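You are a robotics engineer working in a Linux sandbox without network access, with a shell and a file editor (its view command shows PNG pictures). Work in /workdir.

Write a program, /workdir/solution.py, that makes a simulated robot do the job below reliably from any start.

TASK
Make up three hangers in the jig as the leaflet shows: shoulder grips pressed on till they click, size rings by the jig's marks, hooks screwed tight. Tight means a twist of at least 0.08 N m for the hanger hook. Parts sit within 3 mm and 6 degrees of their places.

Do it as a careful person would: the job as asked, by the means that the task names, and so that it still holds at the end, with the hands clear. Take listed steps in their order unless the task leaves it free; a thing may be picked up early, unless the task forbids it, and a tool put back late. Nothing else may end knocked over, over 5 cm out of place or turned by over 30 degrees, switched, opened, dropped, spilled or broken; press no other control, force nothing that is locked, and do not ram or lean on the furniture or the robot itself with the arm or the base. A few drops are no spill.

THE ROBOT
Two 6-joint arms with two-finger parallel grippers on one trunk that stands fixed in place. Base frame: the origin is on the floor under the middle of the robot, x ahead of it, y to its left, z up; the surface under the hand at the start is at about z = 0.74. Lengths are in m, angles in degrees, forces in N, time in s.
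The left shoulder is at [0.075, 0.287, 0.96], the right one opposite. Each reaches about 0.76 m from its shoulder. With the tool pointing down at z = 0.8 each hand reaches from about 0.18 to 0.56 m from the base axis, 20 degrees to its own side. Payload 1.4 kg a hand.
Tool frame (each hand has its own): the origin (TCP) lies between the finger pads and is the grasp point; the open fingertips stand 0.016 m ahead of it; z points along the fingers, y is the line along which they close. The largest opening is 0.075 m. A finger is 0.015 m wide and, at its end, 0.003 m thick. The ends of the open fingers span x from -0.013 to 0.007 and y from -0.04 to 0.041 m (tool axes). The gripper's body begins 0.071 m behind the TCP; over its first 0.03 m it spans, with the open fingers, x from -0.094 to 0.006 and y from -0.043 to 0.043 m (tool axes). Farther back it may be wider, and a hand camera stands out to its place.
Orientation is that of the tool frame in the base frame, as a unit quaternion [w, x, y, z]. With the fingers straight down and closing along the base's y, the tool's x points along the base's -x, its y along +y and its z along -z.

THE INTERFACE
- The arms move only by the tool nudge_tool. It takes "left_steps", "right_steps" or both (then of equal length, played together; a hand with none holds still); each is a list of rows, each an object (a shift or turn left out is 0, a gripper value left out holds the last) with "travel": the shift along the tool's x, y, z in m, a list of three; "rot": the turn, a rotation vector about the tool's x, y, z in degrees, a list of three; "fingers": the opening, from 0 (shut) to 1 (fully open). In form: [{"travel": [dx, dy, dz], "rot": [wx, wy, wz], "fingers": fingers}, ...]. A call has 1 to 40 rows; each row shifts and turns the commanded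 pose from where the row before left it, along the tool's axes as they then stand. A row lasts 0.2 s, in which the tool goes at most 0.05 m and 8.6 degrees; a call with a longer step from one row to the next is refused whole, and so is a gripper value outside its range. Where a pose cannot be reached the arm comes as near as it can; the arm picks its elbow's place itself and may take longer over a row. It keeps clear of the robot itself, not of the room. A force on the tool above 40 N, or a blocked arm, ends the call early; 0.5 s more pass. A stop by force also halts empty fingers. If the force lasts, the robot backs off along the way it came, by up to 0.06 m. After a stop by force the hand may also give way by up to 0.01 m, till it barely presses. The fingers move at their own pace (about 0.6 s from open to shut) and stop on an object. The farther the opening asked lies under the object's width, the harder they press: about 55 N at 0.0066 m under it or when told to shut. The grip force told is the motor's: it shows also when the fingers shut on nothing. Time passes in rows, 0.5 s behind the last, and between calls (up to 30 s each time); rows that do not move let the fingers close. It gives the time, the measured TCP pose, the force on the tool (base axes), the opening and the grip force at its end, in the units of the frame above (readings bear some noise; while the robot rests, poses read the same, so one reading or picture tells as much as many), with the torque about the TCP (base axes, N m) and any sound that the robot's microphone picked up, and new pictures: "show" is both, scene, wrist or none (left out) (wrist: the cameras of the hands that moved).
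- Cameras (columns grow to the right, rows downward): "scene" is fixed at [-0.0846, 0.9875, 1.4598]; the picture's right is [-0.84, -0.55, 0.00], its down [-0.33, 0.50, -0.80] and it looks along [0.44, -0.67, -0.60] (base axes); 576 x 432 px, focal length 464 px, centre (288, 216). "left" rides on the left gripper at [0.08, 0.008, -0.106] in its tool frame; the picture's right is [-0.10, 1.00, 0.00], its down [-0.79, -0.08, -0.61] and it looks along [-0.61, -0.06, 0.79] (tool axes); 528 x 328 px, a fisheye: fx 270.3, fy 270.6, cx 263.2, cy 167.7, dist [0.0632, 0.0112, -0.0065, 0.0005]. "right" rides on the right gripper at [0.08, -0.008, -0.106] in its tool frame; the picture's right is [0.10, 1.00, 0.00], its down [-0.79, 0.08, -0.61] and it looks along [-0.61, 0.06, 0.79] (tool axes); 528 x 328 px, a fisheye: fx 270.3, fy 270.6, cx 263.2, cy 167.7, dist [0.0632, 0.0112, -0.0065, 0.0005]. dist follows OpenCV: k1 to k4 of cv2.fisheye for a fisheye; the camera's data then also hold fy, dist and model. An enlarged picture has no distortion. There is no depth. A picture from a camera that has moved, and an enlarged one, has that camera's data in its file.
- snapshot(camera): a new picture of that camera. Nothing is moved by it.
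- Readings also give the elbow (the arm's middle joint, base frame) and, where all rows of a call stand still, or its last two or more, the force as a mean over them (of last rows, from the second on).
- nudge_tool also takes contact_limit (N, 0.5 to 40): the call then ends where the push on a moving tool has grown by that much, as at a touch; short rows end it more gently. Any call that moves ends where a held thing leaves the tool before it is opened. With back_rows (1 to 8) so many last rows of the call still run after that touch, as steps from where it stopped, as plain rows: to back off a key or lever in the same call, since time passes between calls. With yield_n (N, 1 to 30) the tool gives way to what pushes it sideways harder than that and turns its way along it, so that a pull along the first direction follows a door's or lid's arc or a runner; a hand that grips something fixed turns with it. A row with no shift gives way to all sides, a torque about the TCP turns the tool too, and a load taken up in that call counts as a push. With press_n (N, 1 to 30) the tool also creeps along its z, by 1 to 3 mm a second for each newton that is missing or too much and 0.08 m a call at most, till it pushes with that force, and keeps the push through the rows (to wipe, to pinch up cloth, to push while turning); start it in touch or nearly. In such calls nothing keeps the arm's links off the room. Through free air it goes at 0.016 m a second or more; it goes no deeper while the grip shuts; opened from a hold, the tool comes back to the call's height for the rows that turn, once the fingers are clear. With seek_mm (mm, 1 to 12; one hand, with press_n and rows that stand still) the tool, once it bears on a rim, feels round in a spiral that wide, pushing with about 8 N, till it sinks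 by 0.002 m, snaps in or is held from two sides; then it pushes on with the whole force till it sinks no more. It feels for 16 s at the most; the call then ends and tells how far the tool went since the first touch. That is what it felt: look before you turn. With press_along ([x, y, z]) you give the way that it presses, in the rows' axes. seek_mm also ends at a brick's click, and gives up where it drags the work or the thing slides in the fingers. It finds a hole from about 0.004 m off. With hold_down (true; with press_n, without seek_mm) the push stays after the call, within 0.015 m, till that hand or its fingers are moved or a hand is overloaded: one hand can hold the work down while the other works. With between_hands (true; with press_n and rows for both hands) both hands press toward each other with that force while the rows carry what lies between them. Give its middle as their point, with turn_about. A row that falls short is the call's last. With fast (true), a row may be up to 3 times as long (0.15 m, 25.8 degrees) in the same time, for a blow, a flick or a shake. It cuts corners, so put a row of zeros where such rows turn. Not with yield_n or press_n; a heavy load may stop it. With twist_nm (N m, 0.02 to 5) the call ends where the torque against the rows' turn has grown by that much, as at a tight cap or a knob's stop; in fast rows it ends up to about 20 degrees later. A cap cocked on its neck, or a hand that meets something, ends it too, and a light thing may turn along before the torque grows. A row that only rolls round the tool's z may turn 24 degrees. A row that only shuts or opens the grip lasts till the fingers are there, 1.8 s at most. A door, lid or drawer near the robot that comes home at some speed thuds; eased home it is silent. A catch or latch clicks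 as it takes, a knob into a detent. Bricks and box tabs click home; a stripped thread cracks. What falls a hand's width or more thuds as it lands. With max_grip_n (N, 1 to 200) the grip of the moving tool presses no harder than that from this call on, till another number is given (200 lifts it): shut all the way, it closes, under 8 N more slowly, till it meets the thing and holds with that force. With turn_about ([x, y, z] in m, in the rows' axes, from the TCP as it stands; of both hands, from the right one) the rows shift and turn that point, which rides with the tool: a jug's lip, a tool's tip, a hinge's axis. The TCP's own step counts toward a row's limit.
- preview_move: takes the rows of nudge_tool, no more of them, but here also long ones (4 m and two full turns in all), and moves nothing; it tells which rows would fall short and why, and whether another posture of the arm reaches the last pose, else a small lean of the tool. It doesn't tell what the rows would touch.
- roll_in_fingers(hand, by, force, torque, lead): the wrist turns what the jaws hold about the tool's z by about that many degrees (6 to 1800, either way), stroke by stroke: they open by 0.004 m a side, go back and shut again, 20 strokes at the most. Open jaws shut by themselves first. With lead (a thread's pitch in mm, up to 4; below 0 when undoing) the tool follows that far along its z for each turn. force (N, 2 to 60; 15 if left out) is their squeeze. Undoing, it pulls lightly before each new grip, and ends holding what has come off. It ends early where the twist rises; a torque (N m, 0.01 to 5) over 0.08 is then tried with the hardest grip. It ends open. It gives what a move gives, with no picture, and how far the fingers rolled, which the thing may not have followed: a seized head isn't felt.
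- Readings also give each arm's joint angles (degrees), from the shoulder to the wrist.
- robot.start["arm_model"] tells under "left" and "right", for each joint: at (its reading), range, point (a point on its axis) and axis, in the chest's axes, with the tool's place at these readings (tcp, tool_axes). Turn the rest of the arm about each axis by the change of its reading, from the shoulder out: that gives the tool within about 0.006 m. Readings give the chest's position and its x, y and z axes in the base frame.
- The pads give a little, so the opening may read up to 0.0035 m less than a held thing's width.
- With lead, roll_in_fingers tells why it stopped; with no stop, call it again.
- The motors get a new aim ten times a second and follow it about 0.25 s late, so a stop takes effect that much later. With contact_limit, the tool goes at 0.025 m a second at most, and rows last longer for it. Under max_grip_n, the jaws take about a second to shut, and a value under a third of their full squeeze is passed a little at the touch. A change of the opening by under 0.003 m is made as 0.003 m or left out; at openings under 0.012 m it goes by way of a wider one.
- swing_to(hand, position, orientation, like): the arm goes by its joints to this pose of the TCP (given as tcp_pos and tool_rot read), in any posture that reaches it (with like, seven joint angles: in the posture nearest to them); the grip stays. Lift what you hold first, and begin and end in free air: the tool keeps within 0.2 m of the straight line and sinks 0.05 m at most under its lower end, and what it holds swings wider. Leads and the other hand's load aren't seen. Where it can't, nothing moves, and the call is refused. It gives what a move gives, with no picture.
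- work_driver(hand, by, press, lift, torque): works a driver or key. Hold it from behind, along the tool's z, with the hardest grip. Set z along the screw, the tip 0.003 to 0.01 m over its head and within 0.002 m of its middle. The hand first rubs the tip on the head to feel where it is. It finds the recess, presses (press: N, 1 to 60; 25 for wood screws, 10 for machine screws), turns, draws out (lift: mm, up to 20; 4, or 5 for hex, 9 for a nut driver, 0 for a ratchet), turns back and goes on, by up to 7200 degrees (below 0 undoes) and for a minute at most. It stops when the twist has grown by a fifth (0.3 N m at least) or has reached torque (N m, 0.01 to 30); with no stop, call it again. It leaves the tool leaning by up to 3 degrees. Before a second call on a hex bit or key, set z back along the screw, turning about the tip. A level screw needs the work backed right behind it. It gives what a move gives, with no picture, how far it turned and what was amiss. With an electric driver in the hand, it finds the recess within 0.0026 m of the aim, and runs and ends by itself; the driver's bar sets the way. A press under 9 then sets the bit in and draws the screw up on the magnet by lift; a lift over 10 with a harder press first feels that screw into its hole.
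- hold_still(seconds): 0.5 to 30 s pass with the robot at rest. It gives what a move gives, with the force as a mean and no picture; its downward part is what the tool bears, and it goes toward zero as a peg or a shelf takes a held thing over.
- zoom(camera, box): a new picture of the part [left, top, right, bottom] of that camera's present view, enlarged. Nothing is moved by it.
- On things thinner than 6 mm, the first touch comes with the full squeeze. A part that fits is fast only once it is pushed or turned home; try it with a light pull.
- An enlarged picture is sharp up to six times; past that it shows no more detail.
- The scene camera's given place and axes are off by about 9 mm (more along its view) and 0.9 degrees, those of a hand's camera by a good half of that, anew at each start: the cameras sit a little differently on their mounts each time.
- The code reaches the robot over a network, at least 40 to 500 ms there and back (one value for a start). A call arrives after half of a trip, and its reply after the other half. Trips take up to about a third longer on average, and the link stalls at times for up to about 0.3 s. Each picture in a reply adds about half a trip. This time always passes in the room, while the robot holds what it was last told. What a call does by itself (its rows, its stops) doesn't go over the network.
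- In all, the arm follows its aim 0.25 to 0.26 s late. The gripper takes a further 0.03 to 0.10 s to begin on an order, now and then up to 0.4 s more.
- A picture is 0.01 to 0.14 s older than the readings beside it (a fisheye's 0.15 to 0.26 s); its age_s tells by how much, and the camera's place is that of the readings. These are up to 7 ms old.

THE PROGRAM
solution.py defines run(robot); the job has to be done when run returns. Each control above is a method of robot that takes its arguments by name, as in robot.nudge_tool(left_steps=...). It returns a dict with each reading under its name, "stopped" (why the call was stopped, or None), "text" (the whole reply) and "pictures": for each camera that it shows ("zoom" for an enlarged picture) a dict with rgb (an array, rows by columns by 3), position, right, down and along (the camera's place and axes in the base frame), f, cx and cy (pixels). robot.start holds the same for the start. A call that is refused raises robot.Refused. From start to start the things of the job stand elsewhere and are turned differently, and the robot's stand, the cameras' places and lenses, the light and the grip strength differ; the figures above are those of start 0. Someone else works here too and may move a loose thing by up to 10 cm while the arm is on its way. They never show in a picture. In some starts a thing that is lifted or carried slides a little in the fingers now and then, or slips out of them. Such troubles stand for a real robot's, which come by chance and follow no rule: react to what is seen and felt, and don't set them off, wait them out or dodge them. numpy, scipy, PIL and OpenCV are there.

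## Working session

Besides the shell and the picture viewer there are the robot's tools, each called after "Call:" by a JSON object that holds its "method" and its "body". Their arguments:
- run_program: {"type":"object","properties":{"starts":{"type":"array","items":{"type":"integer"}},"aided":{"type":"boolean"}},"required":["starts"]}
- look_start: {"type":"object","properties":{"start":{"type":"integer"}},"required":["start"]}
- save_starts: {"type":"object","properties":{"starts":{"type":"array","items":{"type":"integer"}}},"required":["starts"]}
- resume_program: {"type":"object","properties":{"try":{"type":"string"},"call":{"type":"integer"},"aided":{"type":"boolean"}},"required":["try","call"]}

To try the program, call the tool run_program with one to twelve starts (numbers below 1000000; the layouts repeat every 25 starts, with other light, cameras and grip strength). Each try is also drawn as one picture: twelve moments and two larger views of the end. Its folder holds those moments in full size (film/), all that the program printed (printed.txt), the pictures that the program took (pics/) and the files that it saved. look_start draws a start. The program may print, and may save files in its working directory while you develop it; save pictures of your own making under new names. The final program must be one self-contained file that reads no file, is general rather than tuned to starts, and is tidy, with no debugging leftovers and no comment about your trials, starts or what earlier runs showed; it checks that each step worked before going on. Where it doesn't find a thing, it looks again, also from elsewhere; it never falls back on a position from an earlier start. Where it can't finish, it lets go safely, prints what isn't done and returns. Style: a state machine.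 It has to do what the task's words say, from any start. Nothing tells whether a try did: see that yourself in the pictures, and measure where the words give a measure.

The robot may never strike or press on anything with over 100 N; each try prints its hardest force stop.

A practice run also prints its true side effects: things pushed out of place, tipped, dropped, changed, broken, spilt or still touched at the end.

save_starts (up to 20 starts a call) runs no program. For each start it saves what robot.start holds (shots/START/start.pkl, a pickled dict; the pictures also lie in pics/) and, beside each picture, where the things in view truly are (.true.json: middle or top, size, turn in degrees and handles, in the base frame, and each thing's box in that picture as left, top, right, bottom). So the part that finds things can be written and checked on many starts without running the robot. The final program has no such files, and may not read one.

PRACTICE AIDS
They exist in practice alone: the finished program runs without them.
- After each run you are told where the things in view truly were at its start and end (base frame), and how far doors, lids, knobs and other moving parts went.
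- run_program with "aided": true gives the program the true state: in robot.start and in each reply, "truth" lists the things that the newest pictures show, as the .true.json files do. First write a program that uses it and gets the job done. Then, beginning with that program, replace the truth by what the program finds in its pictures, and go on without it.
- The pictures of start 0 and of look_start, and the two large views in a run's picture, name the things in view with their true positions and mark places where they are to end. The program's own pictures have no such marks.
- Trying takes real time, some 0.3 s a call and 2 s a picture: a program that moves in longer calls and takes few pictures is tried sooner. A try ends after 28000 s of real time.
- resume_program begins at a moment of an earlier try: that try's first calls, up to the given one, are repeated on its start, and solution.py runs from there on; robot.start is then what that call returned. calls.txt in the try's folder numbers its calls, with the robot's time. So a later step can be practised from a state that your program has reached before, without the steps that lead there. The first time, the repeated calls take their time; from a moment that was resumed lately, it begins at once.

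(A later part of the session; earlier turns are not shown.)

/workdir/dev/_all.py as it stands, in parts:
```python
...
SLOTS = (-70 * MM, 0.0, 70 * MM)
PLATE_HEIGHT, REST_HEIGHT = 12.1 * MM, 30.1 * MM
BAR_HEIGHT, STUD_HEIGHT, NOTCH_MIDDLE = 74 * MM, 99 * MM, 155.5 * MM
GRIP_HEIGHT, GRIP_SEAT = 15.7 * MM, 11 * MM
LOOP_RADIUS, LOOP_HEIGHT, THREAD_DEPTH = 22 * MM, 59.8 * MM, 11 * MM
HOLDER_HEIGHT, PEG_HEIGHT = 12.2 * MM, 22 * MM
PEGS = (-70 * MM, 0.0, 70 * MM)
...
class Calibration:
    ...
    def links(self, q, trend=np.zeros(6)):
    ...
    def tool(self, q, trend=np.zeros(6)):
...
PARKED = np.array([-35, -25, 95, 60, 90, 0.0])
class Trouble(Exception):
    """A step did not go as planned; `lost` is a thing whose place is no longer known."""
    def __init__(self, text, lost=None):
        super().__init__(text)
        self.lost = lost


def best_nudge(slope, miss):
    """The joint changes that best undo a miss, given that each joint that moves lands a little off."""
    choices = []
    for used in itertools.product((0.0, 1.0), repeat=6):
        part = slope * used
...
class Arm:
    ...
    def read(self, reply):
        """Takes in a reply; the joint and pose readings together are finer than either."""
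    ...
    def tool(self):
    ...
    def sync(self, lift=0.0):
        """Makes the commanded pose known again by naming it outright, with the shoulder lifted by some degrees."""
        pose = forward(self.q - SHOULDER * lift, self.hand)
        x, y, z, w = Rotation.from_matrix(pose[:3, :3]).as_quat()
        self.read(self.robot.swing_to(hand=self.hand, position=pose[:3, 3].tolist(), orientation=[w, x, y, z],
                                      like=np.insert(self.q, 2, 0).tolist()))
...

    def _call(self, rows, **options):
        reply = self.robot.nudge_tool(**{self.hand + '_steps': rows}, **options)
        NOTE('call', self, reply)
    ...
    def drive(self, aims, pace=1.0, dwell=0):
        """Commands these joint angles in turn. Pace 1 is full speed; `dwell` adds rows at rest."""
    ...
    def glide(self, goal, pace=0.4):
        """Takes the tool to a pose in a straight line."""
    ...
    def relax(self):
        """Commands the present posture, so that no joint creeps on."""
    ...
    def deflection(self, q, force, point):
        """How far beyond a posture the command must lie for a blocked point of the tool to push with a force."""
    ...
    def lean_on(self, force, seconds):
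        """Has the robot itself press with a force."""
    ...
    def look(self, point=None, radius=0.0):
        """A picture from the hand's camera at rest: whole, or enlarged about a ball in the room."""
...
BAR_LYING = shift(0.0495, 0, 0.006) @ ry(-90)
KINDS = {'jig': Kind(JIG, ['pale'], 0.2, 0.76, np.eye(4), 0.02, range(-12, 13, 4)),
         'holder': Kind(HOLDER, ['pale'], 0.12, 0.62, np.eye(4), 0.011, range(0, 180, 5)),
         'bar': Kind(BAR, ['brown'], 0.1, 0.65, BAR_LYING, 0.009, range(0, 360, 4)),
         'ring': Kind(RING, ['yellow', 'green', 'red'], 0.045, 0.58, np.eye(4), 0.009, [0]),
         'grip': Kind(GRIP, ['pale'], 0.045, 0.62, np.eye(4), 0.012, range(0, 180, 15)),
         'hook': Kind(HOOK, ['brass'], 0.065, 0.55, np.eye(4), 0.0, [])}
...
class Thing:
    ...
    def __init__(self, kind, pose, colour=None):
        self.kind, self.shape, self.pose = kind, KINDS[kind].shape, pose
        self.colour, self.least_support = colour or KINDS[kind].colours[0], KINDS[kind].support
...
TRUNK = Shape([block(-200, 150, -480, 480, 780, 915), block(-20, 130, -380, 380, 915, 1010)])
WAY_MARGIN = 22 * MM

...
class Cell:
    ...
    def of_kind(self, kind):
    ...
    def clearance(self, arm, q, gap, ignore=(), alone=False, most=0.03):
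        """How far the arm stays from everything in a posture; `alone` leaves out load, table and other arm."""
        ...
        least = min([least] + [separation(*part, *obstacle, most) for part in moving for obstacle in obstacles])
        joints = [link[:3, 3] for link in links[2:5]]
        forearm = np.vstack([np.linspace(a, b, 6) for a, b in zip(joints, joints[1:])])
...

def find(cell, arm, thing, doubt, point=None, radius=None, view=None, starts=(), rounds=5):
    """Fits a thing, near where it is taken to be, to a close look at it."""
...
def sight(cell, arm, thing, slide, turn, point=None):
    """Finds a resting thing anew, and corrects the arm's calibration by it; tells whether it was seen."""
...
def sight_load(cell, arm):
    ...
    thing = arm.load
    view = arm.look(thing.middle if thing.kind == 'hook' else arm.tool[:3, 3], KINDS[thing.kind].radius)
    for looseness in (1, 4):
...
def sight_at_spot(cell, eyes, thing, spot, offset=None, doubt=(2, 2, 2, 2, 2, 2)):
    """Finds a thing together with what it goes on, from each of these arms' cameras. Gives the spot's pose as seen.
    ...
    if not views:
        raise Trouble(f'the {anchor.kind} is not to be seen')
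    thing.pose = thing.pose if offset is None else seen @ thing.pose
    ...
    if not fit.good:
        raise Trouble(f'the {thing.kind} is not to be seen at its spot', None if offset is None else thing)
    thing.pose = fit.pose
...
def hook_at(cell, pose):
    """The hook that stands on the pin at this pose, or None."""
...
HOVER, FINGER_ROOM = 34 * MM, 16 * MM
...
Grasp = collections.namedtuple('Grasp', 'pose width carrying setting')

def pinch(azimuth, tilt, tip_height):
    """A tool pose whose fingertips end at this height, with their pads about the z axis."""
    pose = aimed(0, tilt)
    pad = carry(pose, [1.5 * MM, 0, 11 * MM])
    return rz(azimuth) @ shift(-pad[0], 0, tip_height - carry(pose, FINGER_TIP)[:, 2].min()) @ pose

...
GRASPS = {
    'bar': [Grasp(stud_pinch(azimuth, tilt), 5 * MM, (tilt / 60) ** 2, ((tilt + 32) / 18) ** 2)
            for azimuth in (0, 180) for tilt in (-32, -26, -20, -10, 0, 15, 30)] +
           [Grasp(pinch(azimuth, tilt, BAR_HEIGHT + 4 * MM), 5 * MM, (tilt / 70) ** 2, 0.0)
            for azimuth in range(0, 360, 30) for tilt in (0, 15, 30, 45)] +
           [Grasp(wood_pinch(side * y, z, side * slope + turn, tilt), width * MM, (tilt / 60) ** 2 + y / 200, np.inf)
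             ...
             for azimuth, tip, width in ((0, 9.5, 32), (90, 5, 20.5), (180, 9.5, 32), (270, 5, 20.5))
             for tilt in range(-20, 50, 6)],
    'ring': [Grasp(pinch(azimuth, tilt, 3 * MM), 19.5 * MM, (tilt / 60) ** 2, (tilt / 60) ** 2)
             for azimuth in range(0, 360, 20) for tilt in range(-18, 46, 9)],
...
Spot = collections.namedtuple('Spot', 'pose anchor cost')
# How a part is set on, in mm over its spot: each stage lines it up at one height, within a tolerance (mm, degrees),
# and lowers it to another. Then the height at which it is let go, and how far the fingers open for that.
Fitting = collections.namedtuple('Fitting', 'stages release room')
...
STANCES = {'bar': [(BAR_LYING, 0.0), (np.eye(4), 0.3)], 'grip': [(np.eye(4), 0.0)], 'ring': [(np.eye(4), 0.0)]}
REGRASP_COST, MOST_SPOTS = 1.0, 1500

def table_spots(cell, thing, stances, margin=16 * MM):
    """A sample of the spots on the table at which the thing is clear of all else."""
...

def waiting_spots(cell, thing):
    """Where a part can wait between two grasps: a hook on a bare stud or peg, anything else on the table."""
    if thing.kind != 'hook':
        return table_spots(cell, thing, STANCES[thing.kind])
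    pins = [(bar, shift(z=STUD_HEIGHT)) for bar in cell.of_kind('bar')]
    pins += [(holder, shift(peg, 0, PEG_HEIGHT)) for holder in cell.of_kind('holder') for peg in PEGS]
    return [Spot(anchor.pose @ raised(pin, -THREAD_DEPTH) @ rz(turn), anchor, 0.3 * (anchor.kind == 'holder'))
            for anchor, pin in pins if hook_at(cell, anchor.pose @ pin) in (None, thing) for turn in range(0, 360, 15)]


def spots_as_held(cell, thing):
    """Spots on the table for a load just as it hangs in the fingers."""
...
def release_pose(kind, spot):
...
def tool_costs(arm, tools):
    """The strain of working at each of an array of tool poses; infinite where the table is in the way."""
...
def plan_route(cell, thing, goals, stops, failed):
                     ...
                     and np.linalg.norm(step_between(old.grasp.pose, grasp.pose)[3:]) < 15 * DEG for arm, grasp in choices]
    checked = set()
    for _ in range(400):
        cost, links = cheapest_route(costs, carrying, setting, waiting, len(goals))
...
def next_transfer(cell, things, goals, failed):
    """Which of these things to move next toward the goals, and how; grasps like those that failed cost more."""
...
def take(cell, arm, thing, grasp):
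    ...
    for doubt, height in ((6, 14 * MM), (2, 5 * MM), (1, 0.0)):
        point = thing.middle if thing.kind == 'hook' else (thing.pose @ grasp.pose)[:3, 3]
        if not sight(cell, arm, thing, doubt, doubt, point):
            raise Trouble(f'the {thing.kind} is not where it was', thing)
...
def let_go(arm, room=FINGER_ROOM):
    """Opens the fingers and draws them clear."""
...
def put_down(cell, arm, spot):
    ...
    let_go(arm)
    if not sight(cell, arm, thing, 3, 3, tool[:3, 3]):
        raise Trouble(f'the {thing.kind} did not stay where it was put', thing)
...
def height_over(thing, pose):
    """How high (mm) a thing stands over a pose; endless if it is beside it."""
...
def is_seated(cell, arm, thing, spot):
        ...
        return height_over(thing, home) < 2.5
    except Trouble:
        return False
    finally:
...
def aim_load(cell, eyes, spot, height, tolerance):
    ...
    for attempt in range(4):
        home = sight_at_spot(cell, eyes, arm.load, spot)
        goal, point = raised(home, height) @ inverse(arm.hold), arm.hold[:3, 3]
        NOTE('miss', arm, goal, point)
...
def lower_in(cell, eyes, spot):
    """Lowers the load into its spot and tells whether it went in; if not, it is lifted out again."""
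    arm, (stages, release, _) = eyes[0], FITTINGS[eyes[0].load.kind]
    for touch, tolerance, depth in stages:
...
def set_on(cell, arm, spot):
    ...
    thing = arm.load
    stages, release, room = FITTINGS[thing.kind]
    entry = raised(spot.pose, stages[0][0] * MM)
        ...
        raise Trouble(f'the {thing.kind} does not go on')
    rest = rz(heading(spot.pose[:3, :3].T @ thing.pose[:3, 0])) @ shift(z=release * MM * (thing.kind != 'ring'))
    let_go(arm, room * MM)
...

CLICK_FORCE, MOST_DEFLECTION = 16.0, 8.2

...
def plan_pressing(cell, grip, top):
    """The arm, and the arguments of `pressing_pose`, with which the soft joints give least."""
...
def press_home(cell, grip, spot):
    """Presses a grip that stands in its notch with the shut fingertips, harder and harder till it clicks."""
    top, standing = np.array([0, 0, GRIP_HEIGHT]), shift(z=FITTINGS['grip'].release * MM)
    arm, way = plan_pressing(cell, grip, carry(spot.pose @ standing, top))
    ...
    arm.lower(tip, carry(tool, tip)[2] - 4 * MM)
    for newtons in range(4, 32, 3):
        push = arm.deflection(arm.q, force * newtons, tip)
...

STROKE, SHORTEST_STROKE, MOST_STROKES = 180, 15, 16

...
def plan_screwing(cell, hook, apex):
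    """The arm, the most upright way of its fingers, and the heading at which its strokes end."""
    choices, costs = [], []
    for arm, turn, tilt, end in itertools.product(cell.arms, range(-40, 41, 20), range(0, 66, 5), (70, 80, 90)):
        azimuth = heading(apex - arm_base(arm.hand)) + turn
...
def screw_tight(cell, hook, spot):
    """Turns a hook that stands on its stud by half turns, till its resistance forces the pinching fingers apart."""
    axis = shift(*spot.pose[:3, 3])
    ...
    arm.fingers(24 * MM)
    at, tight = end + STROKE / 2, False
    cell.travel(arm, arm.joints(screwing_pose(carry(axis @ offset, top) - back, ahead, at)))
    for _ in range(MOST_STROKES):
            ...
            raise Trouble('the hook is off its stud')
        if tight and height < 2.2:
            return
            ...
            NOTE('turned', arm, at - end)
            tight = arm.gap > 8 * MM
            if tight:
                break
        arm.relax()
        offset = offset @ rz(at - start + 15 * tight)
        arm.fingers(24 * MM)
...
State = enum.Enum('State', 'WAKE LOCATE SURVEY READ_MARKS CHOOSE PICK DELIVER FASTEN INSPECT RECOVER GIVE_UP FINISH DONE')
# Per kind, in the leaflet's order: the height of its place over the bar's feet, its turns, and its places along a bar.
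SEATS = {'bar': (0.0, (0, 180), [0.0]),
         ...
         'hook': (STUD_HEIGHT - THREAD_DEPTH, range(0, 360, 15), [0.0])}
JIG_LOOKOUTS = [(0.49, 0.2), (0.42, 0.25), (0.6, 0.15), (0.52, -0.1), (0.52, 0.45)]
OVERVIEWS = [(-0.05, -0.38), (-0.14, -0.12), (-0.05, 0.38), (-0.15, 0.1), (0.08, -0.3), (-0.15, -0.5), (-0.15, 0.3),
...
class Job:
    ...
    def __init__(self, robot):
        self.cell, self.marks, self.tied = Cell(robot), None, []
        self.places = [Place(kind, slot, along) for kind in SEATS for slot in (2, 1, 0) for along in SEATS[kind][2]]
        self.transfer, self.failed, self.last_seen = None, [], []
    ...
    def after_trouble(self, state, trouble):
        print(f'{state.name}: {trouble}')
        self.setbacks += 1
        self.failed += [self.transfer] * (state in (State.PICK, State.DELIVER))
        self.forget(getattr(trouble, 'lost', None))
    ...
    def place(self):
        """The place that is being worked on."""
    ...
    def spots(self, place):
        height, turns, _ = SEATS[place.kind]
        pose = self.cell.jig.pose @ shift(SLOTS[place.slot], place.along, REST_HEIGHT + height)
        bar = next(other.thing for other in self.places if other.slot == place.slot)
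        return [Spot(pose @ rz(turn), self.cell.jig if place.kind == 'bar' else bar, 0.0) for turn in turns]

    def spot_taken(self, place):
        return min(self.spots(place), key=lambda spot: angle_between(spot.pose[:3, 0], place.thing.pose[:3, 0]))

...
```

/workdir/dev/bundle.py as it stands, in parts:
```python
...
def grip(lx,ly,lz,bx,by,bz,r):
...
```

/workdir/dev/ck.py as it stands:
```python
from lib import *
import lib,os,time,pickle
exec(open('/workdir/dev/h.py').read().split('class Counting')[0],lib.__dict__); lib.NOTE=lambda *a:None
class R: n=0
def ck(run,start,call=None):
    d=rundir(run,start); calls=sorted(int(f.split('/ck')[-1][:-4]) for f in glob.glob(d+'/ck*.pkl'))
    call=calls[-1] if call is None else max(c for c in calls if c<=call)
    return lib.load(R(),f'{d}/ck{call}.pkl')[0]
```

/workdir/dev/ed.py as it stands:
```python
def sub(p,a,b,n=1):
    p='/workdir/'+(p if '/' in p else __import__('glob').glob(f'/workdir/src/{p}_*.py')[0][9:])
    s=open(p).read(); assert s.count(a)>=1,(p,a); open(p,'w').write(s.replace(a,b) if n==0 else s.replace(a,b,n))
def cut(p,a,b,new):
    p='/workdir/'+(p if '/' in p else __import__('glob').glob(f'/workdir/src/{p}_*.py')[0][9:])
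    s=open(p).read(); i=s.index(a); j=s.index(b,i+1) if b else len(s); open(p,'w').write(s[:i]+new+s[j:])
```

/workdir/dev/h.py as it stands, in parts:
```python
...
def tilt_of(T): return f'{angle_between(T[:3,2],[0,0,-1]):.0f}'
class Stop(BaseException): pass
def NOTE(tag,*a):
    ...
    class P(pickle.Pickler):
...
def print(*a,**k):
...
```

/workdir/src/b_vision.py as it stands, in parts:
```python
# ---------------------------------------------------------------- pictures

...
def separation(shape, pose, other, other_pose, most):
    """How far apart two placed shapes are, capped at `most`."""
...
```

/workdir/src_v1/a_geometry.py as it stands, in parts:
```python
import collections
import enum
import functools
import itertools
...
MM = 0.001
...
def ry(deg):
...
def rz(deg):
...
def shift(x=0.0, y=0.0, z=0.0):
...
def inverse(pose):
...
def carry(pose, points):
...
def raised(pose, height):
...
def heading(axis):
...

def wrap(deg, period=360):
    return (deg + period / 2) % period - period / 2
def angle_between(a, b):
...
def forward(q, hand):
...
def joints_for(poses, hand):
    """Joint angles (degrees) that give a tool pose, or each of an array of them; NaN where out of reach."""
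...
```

View /workdir/start0/pics/000_scene.png

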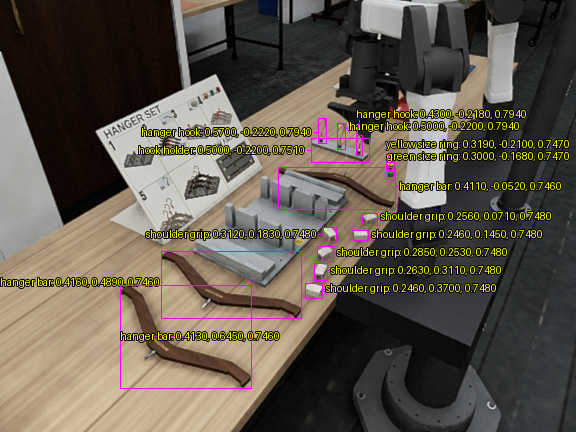

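```bash
cd /workdir && cp -r src src_v2 && head -14 src/a_geometry.py && sed -n 1,11p src/b_vision.py && sed -n '/^class Shape/,/^class Trace/p' src/b_vision.py && cd dev && cat > e1.py <<'E'
from ed import *
sub('c',"99 * MM, 155.5 * MM","99 * MM, 155 * MM")
sub('a',"def wrap(","""def levelled(pose):
    \"\"\"The upright pose with the same place and heading.\"\"\"
    return shift(*pose[:3, 3]) @ rz(heading(pose[:3, 0]))


def wrap(""")
# arm
sub('e',"""        self.lost = lost

""","""        self.lost = lost


class Unseen(Trouble):
    \"\"\"The cameras do not show a thing where it should be.\"\"\"

""")
cut('e',"        self.read(self.robot.swing_to(","    def _call","""        with contextlib.suppress(self.robot.Refused):
            self.read(self.robot.swing_to(hand=self.hand, position=pose[:3, 3].tolist(), orientation=[w, x, y, z],
                                          like=np.insert(self.q, 2, 0).tolist()))
            self.aim, self.synced = joints_for(pose, self.hand), True

""")
sub('a',"import collections\n","import collections\nimport contextlib\n")
# cell
sub('g',"WAY_MARGIN = 22 * MM","WAY_MARGIN, TRUNK_MARGIN = 22 * MM, 8 * MM")
sub('g',"""        joints = [link[:3, 3] for link in links[2:5]]""","""        least = min(least, separation(moving[0][0], forward(q, arm.hand), TRUNK, shift(TRUNK_MARGIN), most))
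        joints = [link[:3, 3] for link in links[2:5]]""")
sub('g',"raise Trouble(f'the {anchor.kind} is not to be seen')","raise Unseen(f'the {anchor.kind} is not to be seen')")
sub('g',"raise Trouble(f'the {thing.kind} is not to be seen at its spot'","raise Unseen(f'the {thing.kind} is not to be seen at its spot'")
sub('g',"view = arm.look(thing.middle if thing.kind == 'hook' else arm.tool[:3, 3], KINDS[thing.kind].radius)","view = arm.look(focus(thing, arm.tool), KINDS[thing.kind].radius)")
sub('g',"def find(cell","""def focus(thing, tool):
    \"\"\"Where to look at a thing that a tool pose grasps: a bar is too long to be seen whole.\"\"\"
    return tool[:3, 3] if thing.kind == 'bar' else thing.middle


def find(cell""")
# planning
cut('h',"# and lowers it to another.","REGRASP_COST","""# and lowers it to another. Then the heights at which it is let go and comes to rest, and how far the fingers open.
Fitting = collections.namedtuple('Fitting', 'stages release rest room')
FITTINGS = {'bar': Fitting([(21, (1, 1, 1, 0.5, 1, 0.5), 13), (4, (4, 1, 1, 0.5, 2, 1), -2)], 0, 0, 16),
            'grip': Fitting([(8.6, (0.5, 0.5, 1, 1.5, 1.5, 1), 3)], 4.5, 1.5, 6),
            'ring': Fitting([(25, (0.25, 0.25, 1, 2, 2, 20), 13)], 13, 0, 16),
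            'hook': Fitting([(11, (0.25, 0.25, 1, 1, 1, 10), 2)], 4, 4, 16)}
# How a part may wait on the table between two grasps, and how unwelcome that is.
STANCES = {'bar': [(BAR_LYING, 0.0), (np.eye(4), 0.3)], 'grip': [(np.eye(4), 0.0)], 'ring': [(np.eye(4), 0.0)],
           'hook': [(np.eye(4), 0.8)]}
""")
cut('h',"def waiting_spots","def spots_as_held","""def waiting_spots(cell, thing):
    \"\"\"Where a part can wait between two grasps: on the table, or a hook on a bare peg of the holder.\"\"\"
    pegs = [(holder, holder.pose @ shift(peg, 0, PEG_HEIGHT - THREAD_DEPTH))
            for holder in cell.of_kind('holder') for peg in PEGS if thing.kind == 'hook']
    return table_spots(cell, thing, STANCES[thing.kind]) + [
        Spot(pose @ rz(turn), holder, 0.3) for holder, pose in pegs if hook_at(cell, pose) in (None, thing)
        for turn in range(0, 360, 15)]


""")
sub('h',"""    checked = set()
""","""    setting, checked = setting + [[goal.cost] for goal in goals], set()
""")
# handling
sub('i',"""        point = thing.middle if thing.kind == 'hook' else (thing.pose @ grasp.pose)[:3, 3]
        if not sight(cell, arm, thing, doubt, doubt, point):""","""        if not sight(cell, arm, thing, doubt, doubt, focus(thing, thing.pose @ grasp.pose)):""")
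sub('i',"sight(cell, arm, thing, 3, 3, tool[:3, 3])","sight(cell, arm, thing, 3, 3, focus(thing, tool))")
sub('i',"""    except Trouble:
        return False""","""    except Unseen:
        return False""")
sub('i',"(stages, release, _) =","(stages, release, _, _) =")
sub('i',"""        home = sight_at_spot(cell, eyes, arm.load, spot)
        NOTE('depth', arm.load, home)""","""        with contextlib.suppress(Unseen):
            home = sight_at_spot(cell, eyes, arm.load, spot)
        NOTE('depth', arm.load, home)""")
sub('i',"stages, release, room = FITTINGS","stages, _, rest, room = FITTINGS")
cut('i',"    rest = rz(heading(spot.pose","# ------------------------------------------------","""    spot = spot._replace(pose=levelled(spot.pose))
    offset = rz(heading(spot.pose[:3, :3].T @ thing.pose[:3, 0])) @ shift(z=rest * MM)
    let_go(arm, room * MM)
    home = sight_at_spot(cell, eyes, thing, spot, offset, (1, 1, 3, 2, 2, 2))
    NOTE('depth', thing, home)
    if height_over(thing, home) > rest + 4.5:
        raise Trouble(f'the {thing.kind} did not stay in its spot')


""")
sub('i',"shift(z=FITTINGS['grip'].release * MM)","shift(z=FITTINGS['grip'].rest * MM)")
cut('i',"    for newtons in range(4, 32, 3):","# ------------------------------------------------","""    for newtons in range(4, MOST_FORCE + 1, 3):
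        push = arm.deflection(arm.q, force * newtons, tip)
        if arm.heard or abs(push).max() > MOST_DEFLECTION:
            break
        arm.drive([arm.q + push], 0.5, dwell=2)
        NOTE('press', arm, newtons, push, carry(inverse(home) @ arm.tool, tip))
    arm.relax()
    for _ in range(2):
        if not arm.heard:
            arm.lean_on(force * MOST_FORCE, 5)
            NOTE('press', arm, 0, push, carry(inverse(home) @ arm.tool, tip))
    grip.clicked = grip.clicked or bool(arm.heard)
    if not arm.synced:
        arm.sync(1.5)
    arm.glide(raised(arm.tool, HOVER))
    arm.relax()
    home = sight_at_spot(cell, [arm], grip, spot, shift(z=MM), (1, 1, 2, 2, 2, 2))
    NOTE('depth', grip, home)
    if not grip.clicked or height_over(grip, home) > 3.5:
        raise Trouble('the grip did not click home')


""")
sub('i',"CLICK_FORCE, MOST_DEFLECTION = 16.0, 8.2","CLICK_FORCE, MOST_FORCE, MOST_DEFLECTION = 16, 22, 8.2")
sub('f',"self.kind, self.shape, self.pose = kind, KINDS[kind].shape, pose","self.kind, self.shape, self.pose, self.clicked = kind, KINDS[kind].shape, pose, False")
sub('i',"MOST_STROKES = 180, 15, 16","MOST_STROKES = 180, 35, 16")
sub('i',"(70, 80, 90)):","(62, 72, 82)):")
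sub('i','till its resistance forces the pinching fingers apart."""','till it pries the pinching fingers apart or stays behind."""')
sub('i',"    at, tight = end + STROKE / 2, False\n","    at, pried, pinched = end + STROKE / 2, False, False\n")
sub('i',"        if tight and height < 2.2:","        if height < 2.2 and (pried or pinched and wrap(turn - end, STROKE) > SHORTEST_STROKE - 5):")
sub('i',"""            tight = arm.gap > 8 * MM
            if tight:
""","""            pried, pinched = arm.gap > 8 * MM, arm.gap > 2.5 * MM
            if pried:
""")
sub('i',"15 * tight","15 * pried")
# job
cut('j',"# Per kind, in the leaflet's order","JIG_LOOKOUTS","""# Per kind, in the leaflet's order: the height of its place over the bar's feet, the turns and leans (degrees)
# with which it may be set there, and its places along a bar.
SEATS = {'bar': (0.0, (0, 180), [0], [0.0]),
         'grip': (GRIP_SEAT, (0, 180), [0, -4, 4, -8, 8], [NOTCH_MIDDLE, -NOTCH_MIDDLE]),
         'ring': (BAR_HEIGHT, range(0, 360, 20), [0], [0.0]),
         'hook': (STUD_HEIGHT - THREAD_DEPTH, range(0, 360, 15), [0], [0.0])}
""")
sub('j',"SEATS[kind][2]]","SEATS[kind][3]]")
sub('j',"height, turns, _ = SEATS","height, turns, leans, _ = SEATS")
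sub('j',"        return [Spot(pose @ rz(turn), self.cell.jig if place.kind == 'bar' else bar, 0.0) for turn in turns]",
"""        return [Spot(pose @ rz(turn) @ ry(lean), self.cell.jig if place.kind == 'bar' else bar, abs(lean) / 10)
                for lean in leans for turn in turns]""")
sub('j',"        return min(self.spots(place), key=lambda spot: angle_between(spot.pose[:3, 0], place.thing.pose[:3, 0]))",
"""        return min((spot for spot in self.spots(place) if not spot.cost),
                   key=lambda spot: angle_between(spot.pose[:3, 0], place.thing.pose[:3, 0]))""")
sub('j',"        self.setbacks += 1\n","        self.setbacks += 2 if state is State.FASTEN else 1\n")
E
python3 e1.py && cat > t92.py <<'E'
from ck import *
import lib,sys
from multiprocessing import Pool
def one(a):
    run,s=a
    job=ck(run,s,125); cell=job.cell; out=[]
    for arm in cell.arms: arm.load=None; arm.q=lib.PARKED.copy()
    bars=cell.of_kind('bar'); txt=f'{s} jig {np.round(cell.jig.pose[:2,3],3)}'
    for p in job.places:
        if p.kind=='bar': p.thing=bars.pop(); p.thing.pose=job.spots(p)[0].pose if p.slot==2 else cell.jig.pose@lib.shift(lib.SLOTS[p.slot],0,lib.REST_HEIGHT); continue
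        loose=[t for t in cell.of_kind(p.kind) if all(o.thing is not t for o in job.places) and (p.kind!='ring' or t.colour==job.marks[p.slot])]
        txt+=f' |{p.kind[0]} '
        try:
            for k in range(4):
                t=lib.next_transfer(cell,loose,job.spots(p),[]); t.thing.pose=t.spot.pose
                c=lib.tool_costs(t.arm,lib.release_pose(p.kind,t.spot)@t.grasp.pose)
                txt+=f'{t.arm.hand[0]}{t.grasp.width*1000:.0f}/{lib.tilt_of(t.spot.pose@t.grasp.pose)}/{c:.1f}'+('' if t.final else ('P>' if t.spot.anchor else 'T>'))+('L' if t.final and t.spot.cost else '')
                if t.final: break
            p.thing=t.thing; p.thing.pose=lib.levelled(p.thing.pose)
            if p.kind=='hook':
                arm,ahead,end=lib.plan_screwing(cell,p.thing,lib.carry(p.thing.pose,[0,0,.085])); txt+=f' s{arm.hand[0]}{lib.angle_between(ahead,[0,0,-1]):.0f}'
            if p.kind=='grip':
                arm,way=lib.plan_pressing(cell,p.thing,lib.carry(p.thing.pose,[0,0,.017]))
        except lib.Trouble as e: txt+=str(e)
    return txt
with Pool(2) as P:
    for t in P.imap(one,[(25,0),(25,7)]+[(29,s) for s in (26,27,28,29,30,31,34,35,36)]+[(28,33)]): print(t)
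E
time python3 t92.py
```

```text
import collections
import enum
import functools
import itertools

import cv2
import numpy as np
from scipy.sparse.csgraph import dijkstra
from scipy.spatial import ConvexHull
from scipy.spatial.transform import Rotation

MM = 0.001
DEG = np.pi / 180
MM_DEG = np.array([MM, MM, MM, DEG, DEG, DEG])
# ---------------------------------------------------------------- pictures

# Tests on the logarithms of red, green and blue, each taken against that of the bare table.
COLOURS = {'pale': lambda r, g, b: (b - r > 0.11) & (abs(r - g) < 0.35) & (g > -0.9),
           'brown': lambda r, g, b: (r - g > 0.08) & (r - g < 0.65) & (g < -0.35) & (b - g > -0.45),
           'brass': lambda r, g, b: (b - g < -0.25) & (r - g > -0.3) & (r - g < 0.45),
           'yellow': lambda r, g, b: (b - g < -0.35) & (abs(r - g) < 0.3) & (g > -0.9),
           'green': lambda r, g, b: r - g < -0.45,
           'red': lambda r, g, b: r - g > 0.65}


class Shape:
    """A thing's solids and the edges that it shows in a picture."""

    def __init__(self, solids, edges=(), spacing=2 * MM):
        self.solids = [Solid(corners) for corners in solids]
        self.corners = np.vstack([solid.corners for solid in self.solids])
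        self.core = np.vstack([0.7 * solid.corners + 0.3 * solid.middle for solid in self.solids])
        rows = [np.zeros((0, 7))]
        for a, b, radius in edges:
            count = max(1, int(round(np.linalg.norm(b - a) / spacing)))
            points = a + (b - a) * ((np.arange(count) + 0.5) / count)[:, None]
            rows += [np.c_[points, np.tile([*unit(b - a), flank], (count, 1))] for flank in {radius, -radius}]
        rows = np.vstack(rows)
        self.points, self.tangents, self.flanks = rows[:, :3], rows[:, 3:6], rows[:, 6:]
        both = np.vstack([self.corners, self.points])
        self.low, self.high = both.min(0), both.max(0)
        self.middle, self.radius = (self.low + self.high) / 2, np.linalg.norm(self.high - self.low) / 2

    def distance(self, points, most):
        """A lower bound of the least distance of these points from the solids, capped at `most`."""
        near = points[((points > self.low - most) & (points < self.high + most)).all(1)]
        return min([most] + [solid.distance(near).min() for solid in self.solids if len(near)])

    def hides(self, eye, points, margin):
        out = np.zeros(len(points), bool)
        for solid in self.solids:
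            out |= solid.hides(eye, points, margin)
        return out

    def edge_points(self, eye):
        return self.points + self.flanks * unit(np.cross(self.tangents, eye - self.points))

    def outline(self, eye):
        """Edge points and their directions that an eye (in the thing's frame) sees."""
        points = self.edge_points(eye)
        seen = ~self.hides(eye, points, -0.15 * MM)
        return points[seen], self.tangents[seen]


def separation(shape, pose, other, other_pose, most):
    """How far apart two placed shapes are, capped at `most`."""
    between = inverse(other_pose) @ pose
    if np.linalg.norm(carry(between, shape.middle) - other.middle) > shape.radius + other.radius + most:
        return most
    return min(other.distance(carry(between, shape.points), most),
               shape.distance(carry(inverse(between), other.points), most))


def unhidden(view, points, screens, margin=0.7 * MM):
    """Which points are in the picture and not behind a screen, that is a (shape, pose)."""
    seen = view.inside(view.project(points), 4)
    for shape, pose in screens:
        back = inverse(pose)
        seen[seen] = ~shape.hides(carry(back, view.pose[:3, 3]), carry(back, points[seen]), margin)
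    return seen


# ---------------------------------------------------------------- fitting shapes to pictures

MODEL_ERROR, INDEPENDENT_EDGES, FEWEST_EDGES, FULL_SUPPORT = 0.12 * MM, 24, 30, 0.79


class Trace:
0 jig [0.43 0.21] |g l20/4/0.1 |g l20/16/0.1 |g l32/2/0.1 |g l32/4/0.1 |g l20/14/0.0 |g l20/2/0.0 |r l20/36/0.0 |r l20/18/0.0 |r l20/27/0.0 |h r48/54/0.3 sl15 |h r48/41/0.0 sl10 |h r48/41/0.0 sl10
7 jig [0.43 0.38] |g l32/16/0.0 |g l32/10/0.0 |g l20/4/0.1 |g l20/8/0.1 |g l20/16/0.0 |g l32/2/0.0 |r l20/18/0.0 |r l20/9/0.1 |r l20/18/0.0 |h l48/20/0.1 sl15 |h l48/40/0.0 sl10 |h l48/50/0.0 sl10
26 jig [0.59 0.08] |g l32/34/0.0 |g r32/46/0.0 |g l32/22/0.0 |g r32/46/0.0 |g l32/10/0.0 |g r20/22/0.1 |r r20/0/0.0T>l20/45/0.1 |r r20/45/0.5 |r r20/36/0.0 |h r48/61/0.1 sl50 |h r48/44/0.0 sl35 |h r48/36/0.0 sl25
27 jig [0.45 0.34] |g l32/28/0.0 |g l32/22/0.0 |g l32/16/0.0 |g l32/10/0.1 |g l32/10/0.0 |g l20/28/0.0T>l32/10/0.0 |r l20/45/0.0 |r l20/18/0.0 |r l20/9/0.1 |h l48/60/0.0 sl25 |h r48/48/0.0P>l48/54/0.0 sl15 |h r48/67/0.3 sl10
28 jig [0.41 0.23] |g l32/10/0.1 |g l32/22/0.0 |g l20/4/0.0 |g l20/10/0.1 |g l20/14/0.0 |g r32/34/0.0 |r l20/27/0.0 |r l20/36/0.0 |r l20/45/0.0 |h r48/61/0.0 sl15 |h r48/48/0.0 sl10 |h r48/44/0.0 sl10
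29 jig [0.4  0.23] |g l32/10/0.1 |g l20/22/0.1L |g l20/2/0.1 |g l20/10/0.1 |g l20/2/0.0 |g l32/4/0.1 |r l20/27/0.0 |r l20/45/0.0 |r l20/36/0.0 |h r48/61/0.0 sl15 |h r48/44/0.1 sl15 |h r48/41/0.0 sl10
30 jig [0.53 0.21] |g l32/22/0.1 |g l32/34/0.0 |g l32/10/0.0 |g l32/22/0.0 |g l20/4/0.0 |g l32/10/0.0 |r l20/36/0.0 |r l20/45/0.0 |r l20/27/0.0 |h r48/22/0.0P>l48/54/0.0 sl30 |h r48/61/0.2 sl15 |h r48/48/0.0 sl10
31 jig [0.47 0.23] |g l32/16/0.0 |g l32/28/0.0 |g l32/10/0.0 |g l32/16/0.0 |g l32/4/0.0 |g l20/16/0.0 |r r20/0/0.0T>l20/27/0.0 |r l20/18/0.0 |r l20/27/0.0 |h r48/67/0.4 sl25 |h r48/54/0.0 sl15 |h r48/54/0.0 sl10
34 jig [0.59 0.17] |g l32/34/0.0 |g l32/46/2.7 |g l32/22/0.0 |g l32/40/0.0 |g l32/10/0.0 |g l32/22/0.0 |r l20/45/0.0 |r r20/0/0.0T>l20/27/0.0 |r r20/9/0.0T>l20/18/0.0 |h r4/10/0.0P>l48/54/0.0 sl45 |h r48/61/0.1 sl30 |h r48/44/0.1 sl15
35 jig [0.46 0.22] |g l32/16/0.0 |g l32/28/0.0 |g l32/10/0.0 |g l32/16/0.0 |g l32/4/0.0 |g l20/16/0.0 |r l20/27/0.0 |r r20/0/0.0T>l20/18/0.0 |r l20/45/0.0 |h l4/60/0.0 sl25 |h r48/54/0.0 sl15 |h r48/53/0.0 sl10
36 jig [0.47 0.23] |g l32/16/0.0 |g l32/28/0.0 |g l32/10/0.0 |g r20/40/0.0 |g l32/8/0.3 |g r20/28/0.0 |r l20/27/0.0 |r l20/27/0.0 |r l20/45/0.0 |h r48/67/0.2 sl25 |h r48/54/0.0 sl15 |h r48/60/0.0 sl10
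33 jig [0.42 0.32] |g l32/16/0.0 |g l20/10/0.1 |g l20/4/0.0 |g l20/2/0.1 |g l20/2/0.0 |g l20/2/0.0 |r l20/27/0.0 |r l20/9/0.1 |r l20/45/0.1 |h l48/50/0.0 sl15 |h r48/67/0.3 sl10 |h r48/61/0.0 sl10
real	1m23.290s
user	2m36.103s
sys	0m0.351s
```

```bash
cd /workdir/dev && cat > e2.py <<'E'
from ed import *
cut('a',"def levelled","def wrap(","")
sub('i',"    spot = spot._replace(pose=levelled(spot.pose))\n","")
cut('j',"# Per kind, in the leaflet's order","JIG_LOOKOUTS","""# Per kind, in the leaflet's order: the height of its place over the bar's feet, its turns there, how far askew
# it may be set on where the arm is short of reach, and its places along a bar.
SEATS = {'bar': (0.0, (0, 180), [0], [0.0]),
         'grip': (GRIP_SEAT, (0, 180), [0, -4, 4], [NOTCH_MIDDLE, -NOTCH_MIDDLE]),
         'ring': (BAR_HEIGHT, range(0, 360, 20), [0], [0.0]),
         'hook': (STUD_HEIGHT - THREAD_DEPTH, range(0, 360, 15), [0], [0.0])}
""")
sub('j',"turns, leans, _","turns, skews, _")
sub('j',"""rz(turn) @ ry(lean), self.cell.jig if place.kind == 'bar' else bar, abs(lean) / 10)
                for lean in leans for""","""rz(turn + skew), self.cell.jig if place.kind == 'bar' else bar, abs(skew) / 10)
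                for skew in skews for""")
sub('h','''def pinch(azimuth, tilt, tip_height):
    """A tool pose whose fingertips end at this height, with their pads about the z axis."""''','''def pinch(azimuth, tilt, tip_height, short=0.0):
    """A tool pose whose fingertips end at this height, with their pads about the z axis or short of it."""''')
sub('h',"shift(-pad[0], 0, tip_height","shift(-pad[0] - short, 0, tip_height")
sub('h',"""             for tilt in range(-20, 50, 6)],
""","""             for tilt in range(-20, 50, 6)] +
            [Grasp(pinch(azimuth, 46, 9.5 * MM, 7 * MM), 32 * MM, 0.8, 0.8) for azimuth in (0, 180)],
""")
E
python3 e2.py; sed -i 's/; p.thing.pose=lib.levelled(p.thing.pose)//' t92.py; cat > t93.py <<'E'
from ck import *
import lib
job=ck(29,34,468); cell=job.cell
loose=[t for t in cell.of_kind('grip') if all(o.thing is not t for o in job.places)]
t=lib.next_transfer(cell,loose,job.spots(job.place),[])
print(t.arm.hand,t.grasp[1:],t.final,t.spot.cost,t.spot.pose[:3,3])
for arm in cell.arms:
  for sp in job.spots(job.place):
    for g in lib.GRASPS['grip'][-2:]:
        T=lib.release_pose('grip',sp)@g.pose; q=arm.model.joints(T)
        if np.isfinite(q).all(): print(arm.hand,round(lib.heading(sp.pose[:3,0])),q,arm.model.joints(lib.raised(T,.034))[2].round(),lib.tool_costs(arm,T).round(2),round(1000*cell.clearance(arm,arm.model.joints(lib.raised(T,.0025)),.038,[t.thing],True),1))
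E
python3 t93.py; ls ../runs/029_start34/ck4*
```

```text
left (0.032, 0.8, 0.8) True 0.4 [0.66 0.02 0.78]
left 0 [ 31.15  68.81  43.61  21.64 112.92  22.74] 39.0 1.31 4.2
left 180 [ 31.15  68.81  43.61  21.64 112.92  22.74] 39.0 1.31 4.2
left -4 [ 30.51  67.05  47.38  18.38 109.8   19.09] 43.0 0.65 3.4
left 176 [ 30.51  67.05  47.38  18.38 109.8   19.09] 43.0 0.65 3.4
left 4 [ 31.76  71.2   38.55  25.81 115.94  26.53] 33.0 2.68 4.0
left -176 [ 31.76  71.2   38.55  25.81 115.94  26.53] 33.0 2.68 4.0
right 0 [ 32.32  79.37  22.52  32.57 111.7   23.96] nan inf 4.2
right 180 [ 32.32  79.37  22.52  32.57 111.7   23.96] nan inf 4.2
right 4 [ 31.7   74.59  32.44  26.06 108.62  20.26] 23.0 inf 4.0
right -176 [ 31.7   74.59  32.44  26.06 108.62  20.26] 23.0 inf 4.0
../runs/029_start34/ck414.pkl
../runs/029_start34/ck446.pkl
../runs/029_start34/ck468.pkl
../runs/029_start34/ck485.pkl
```

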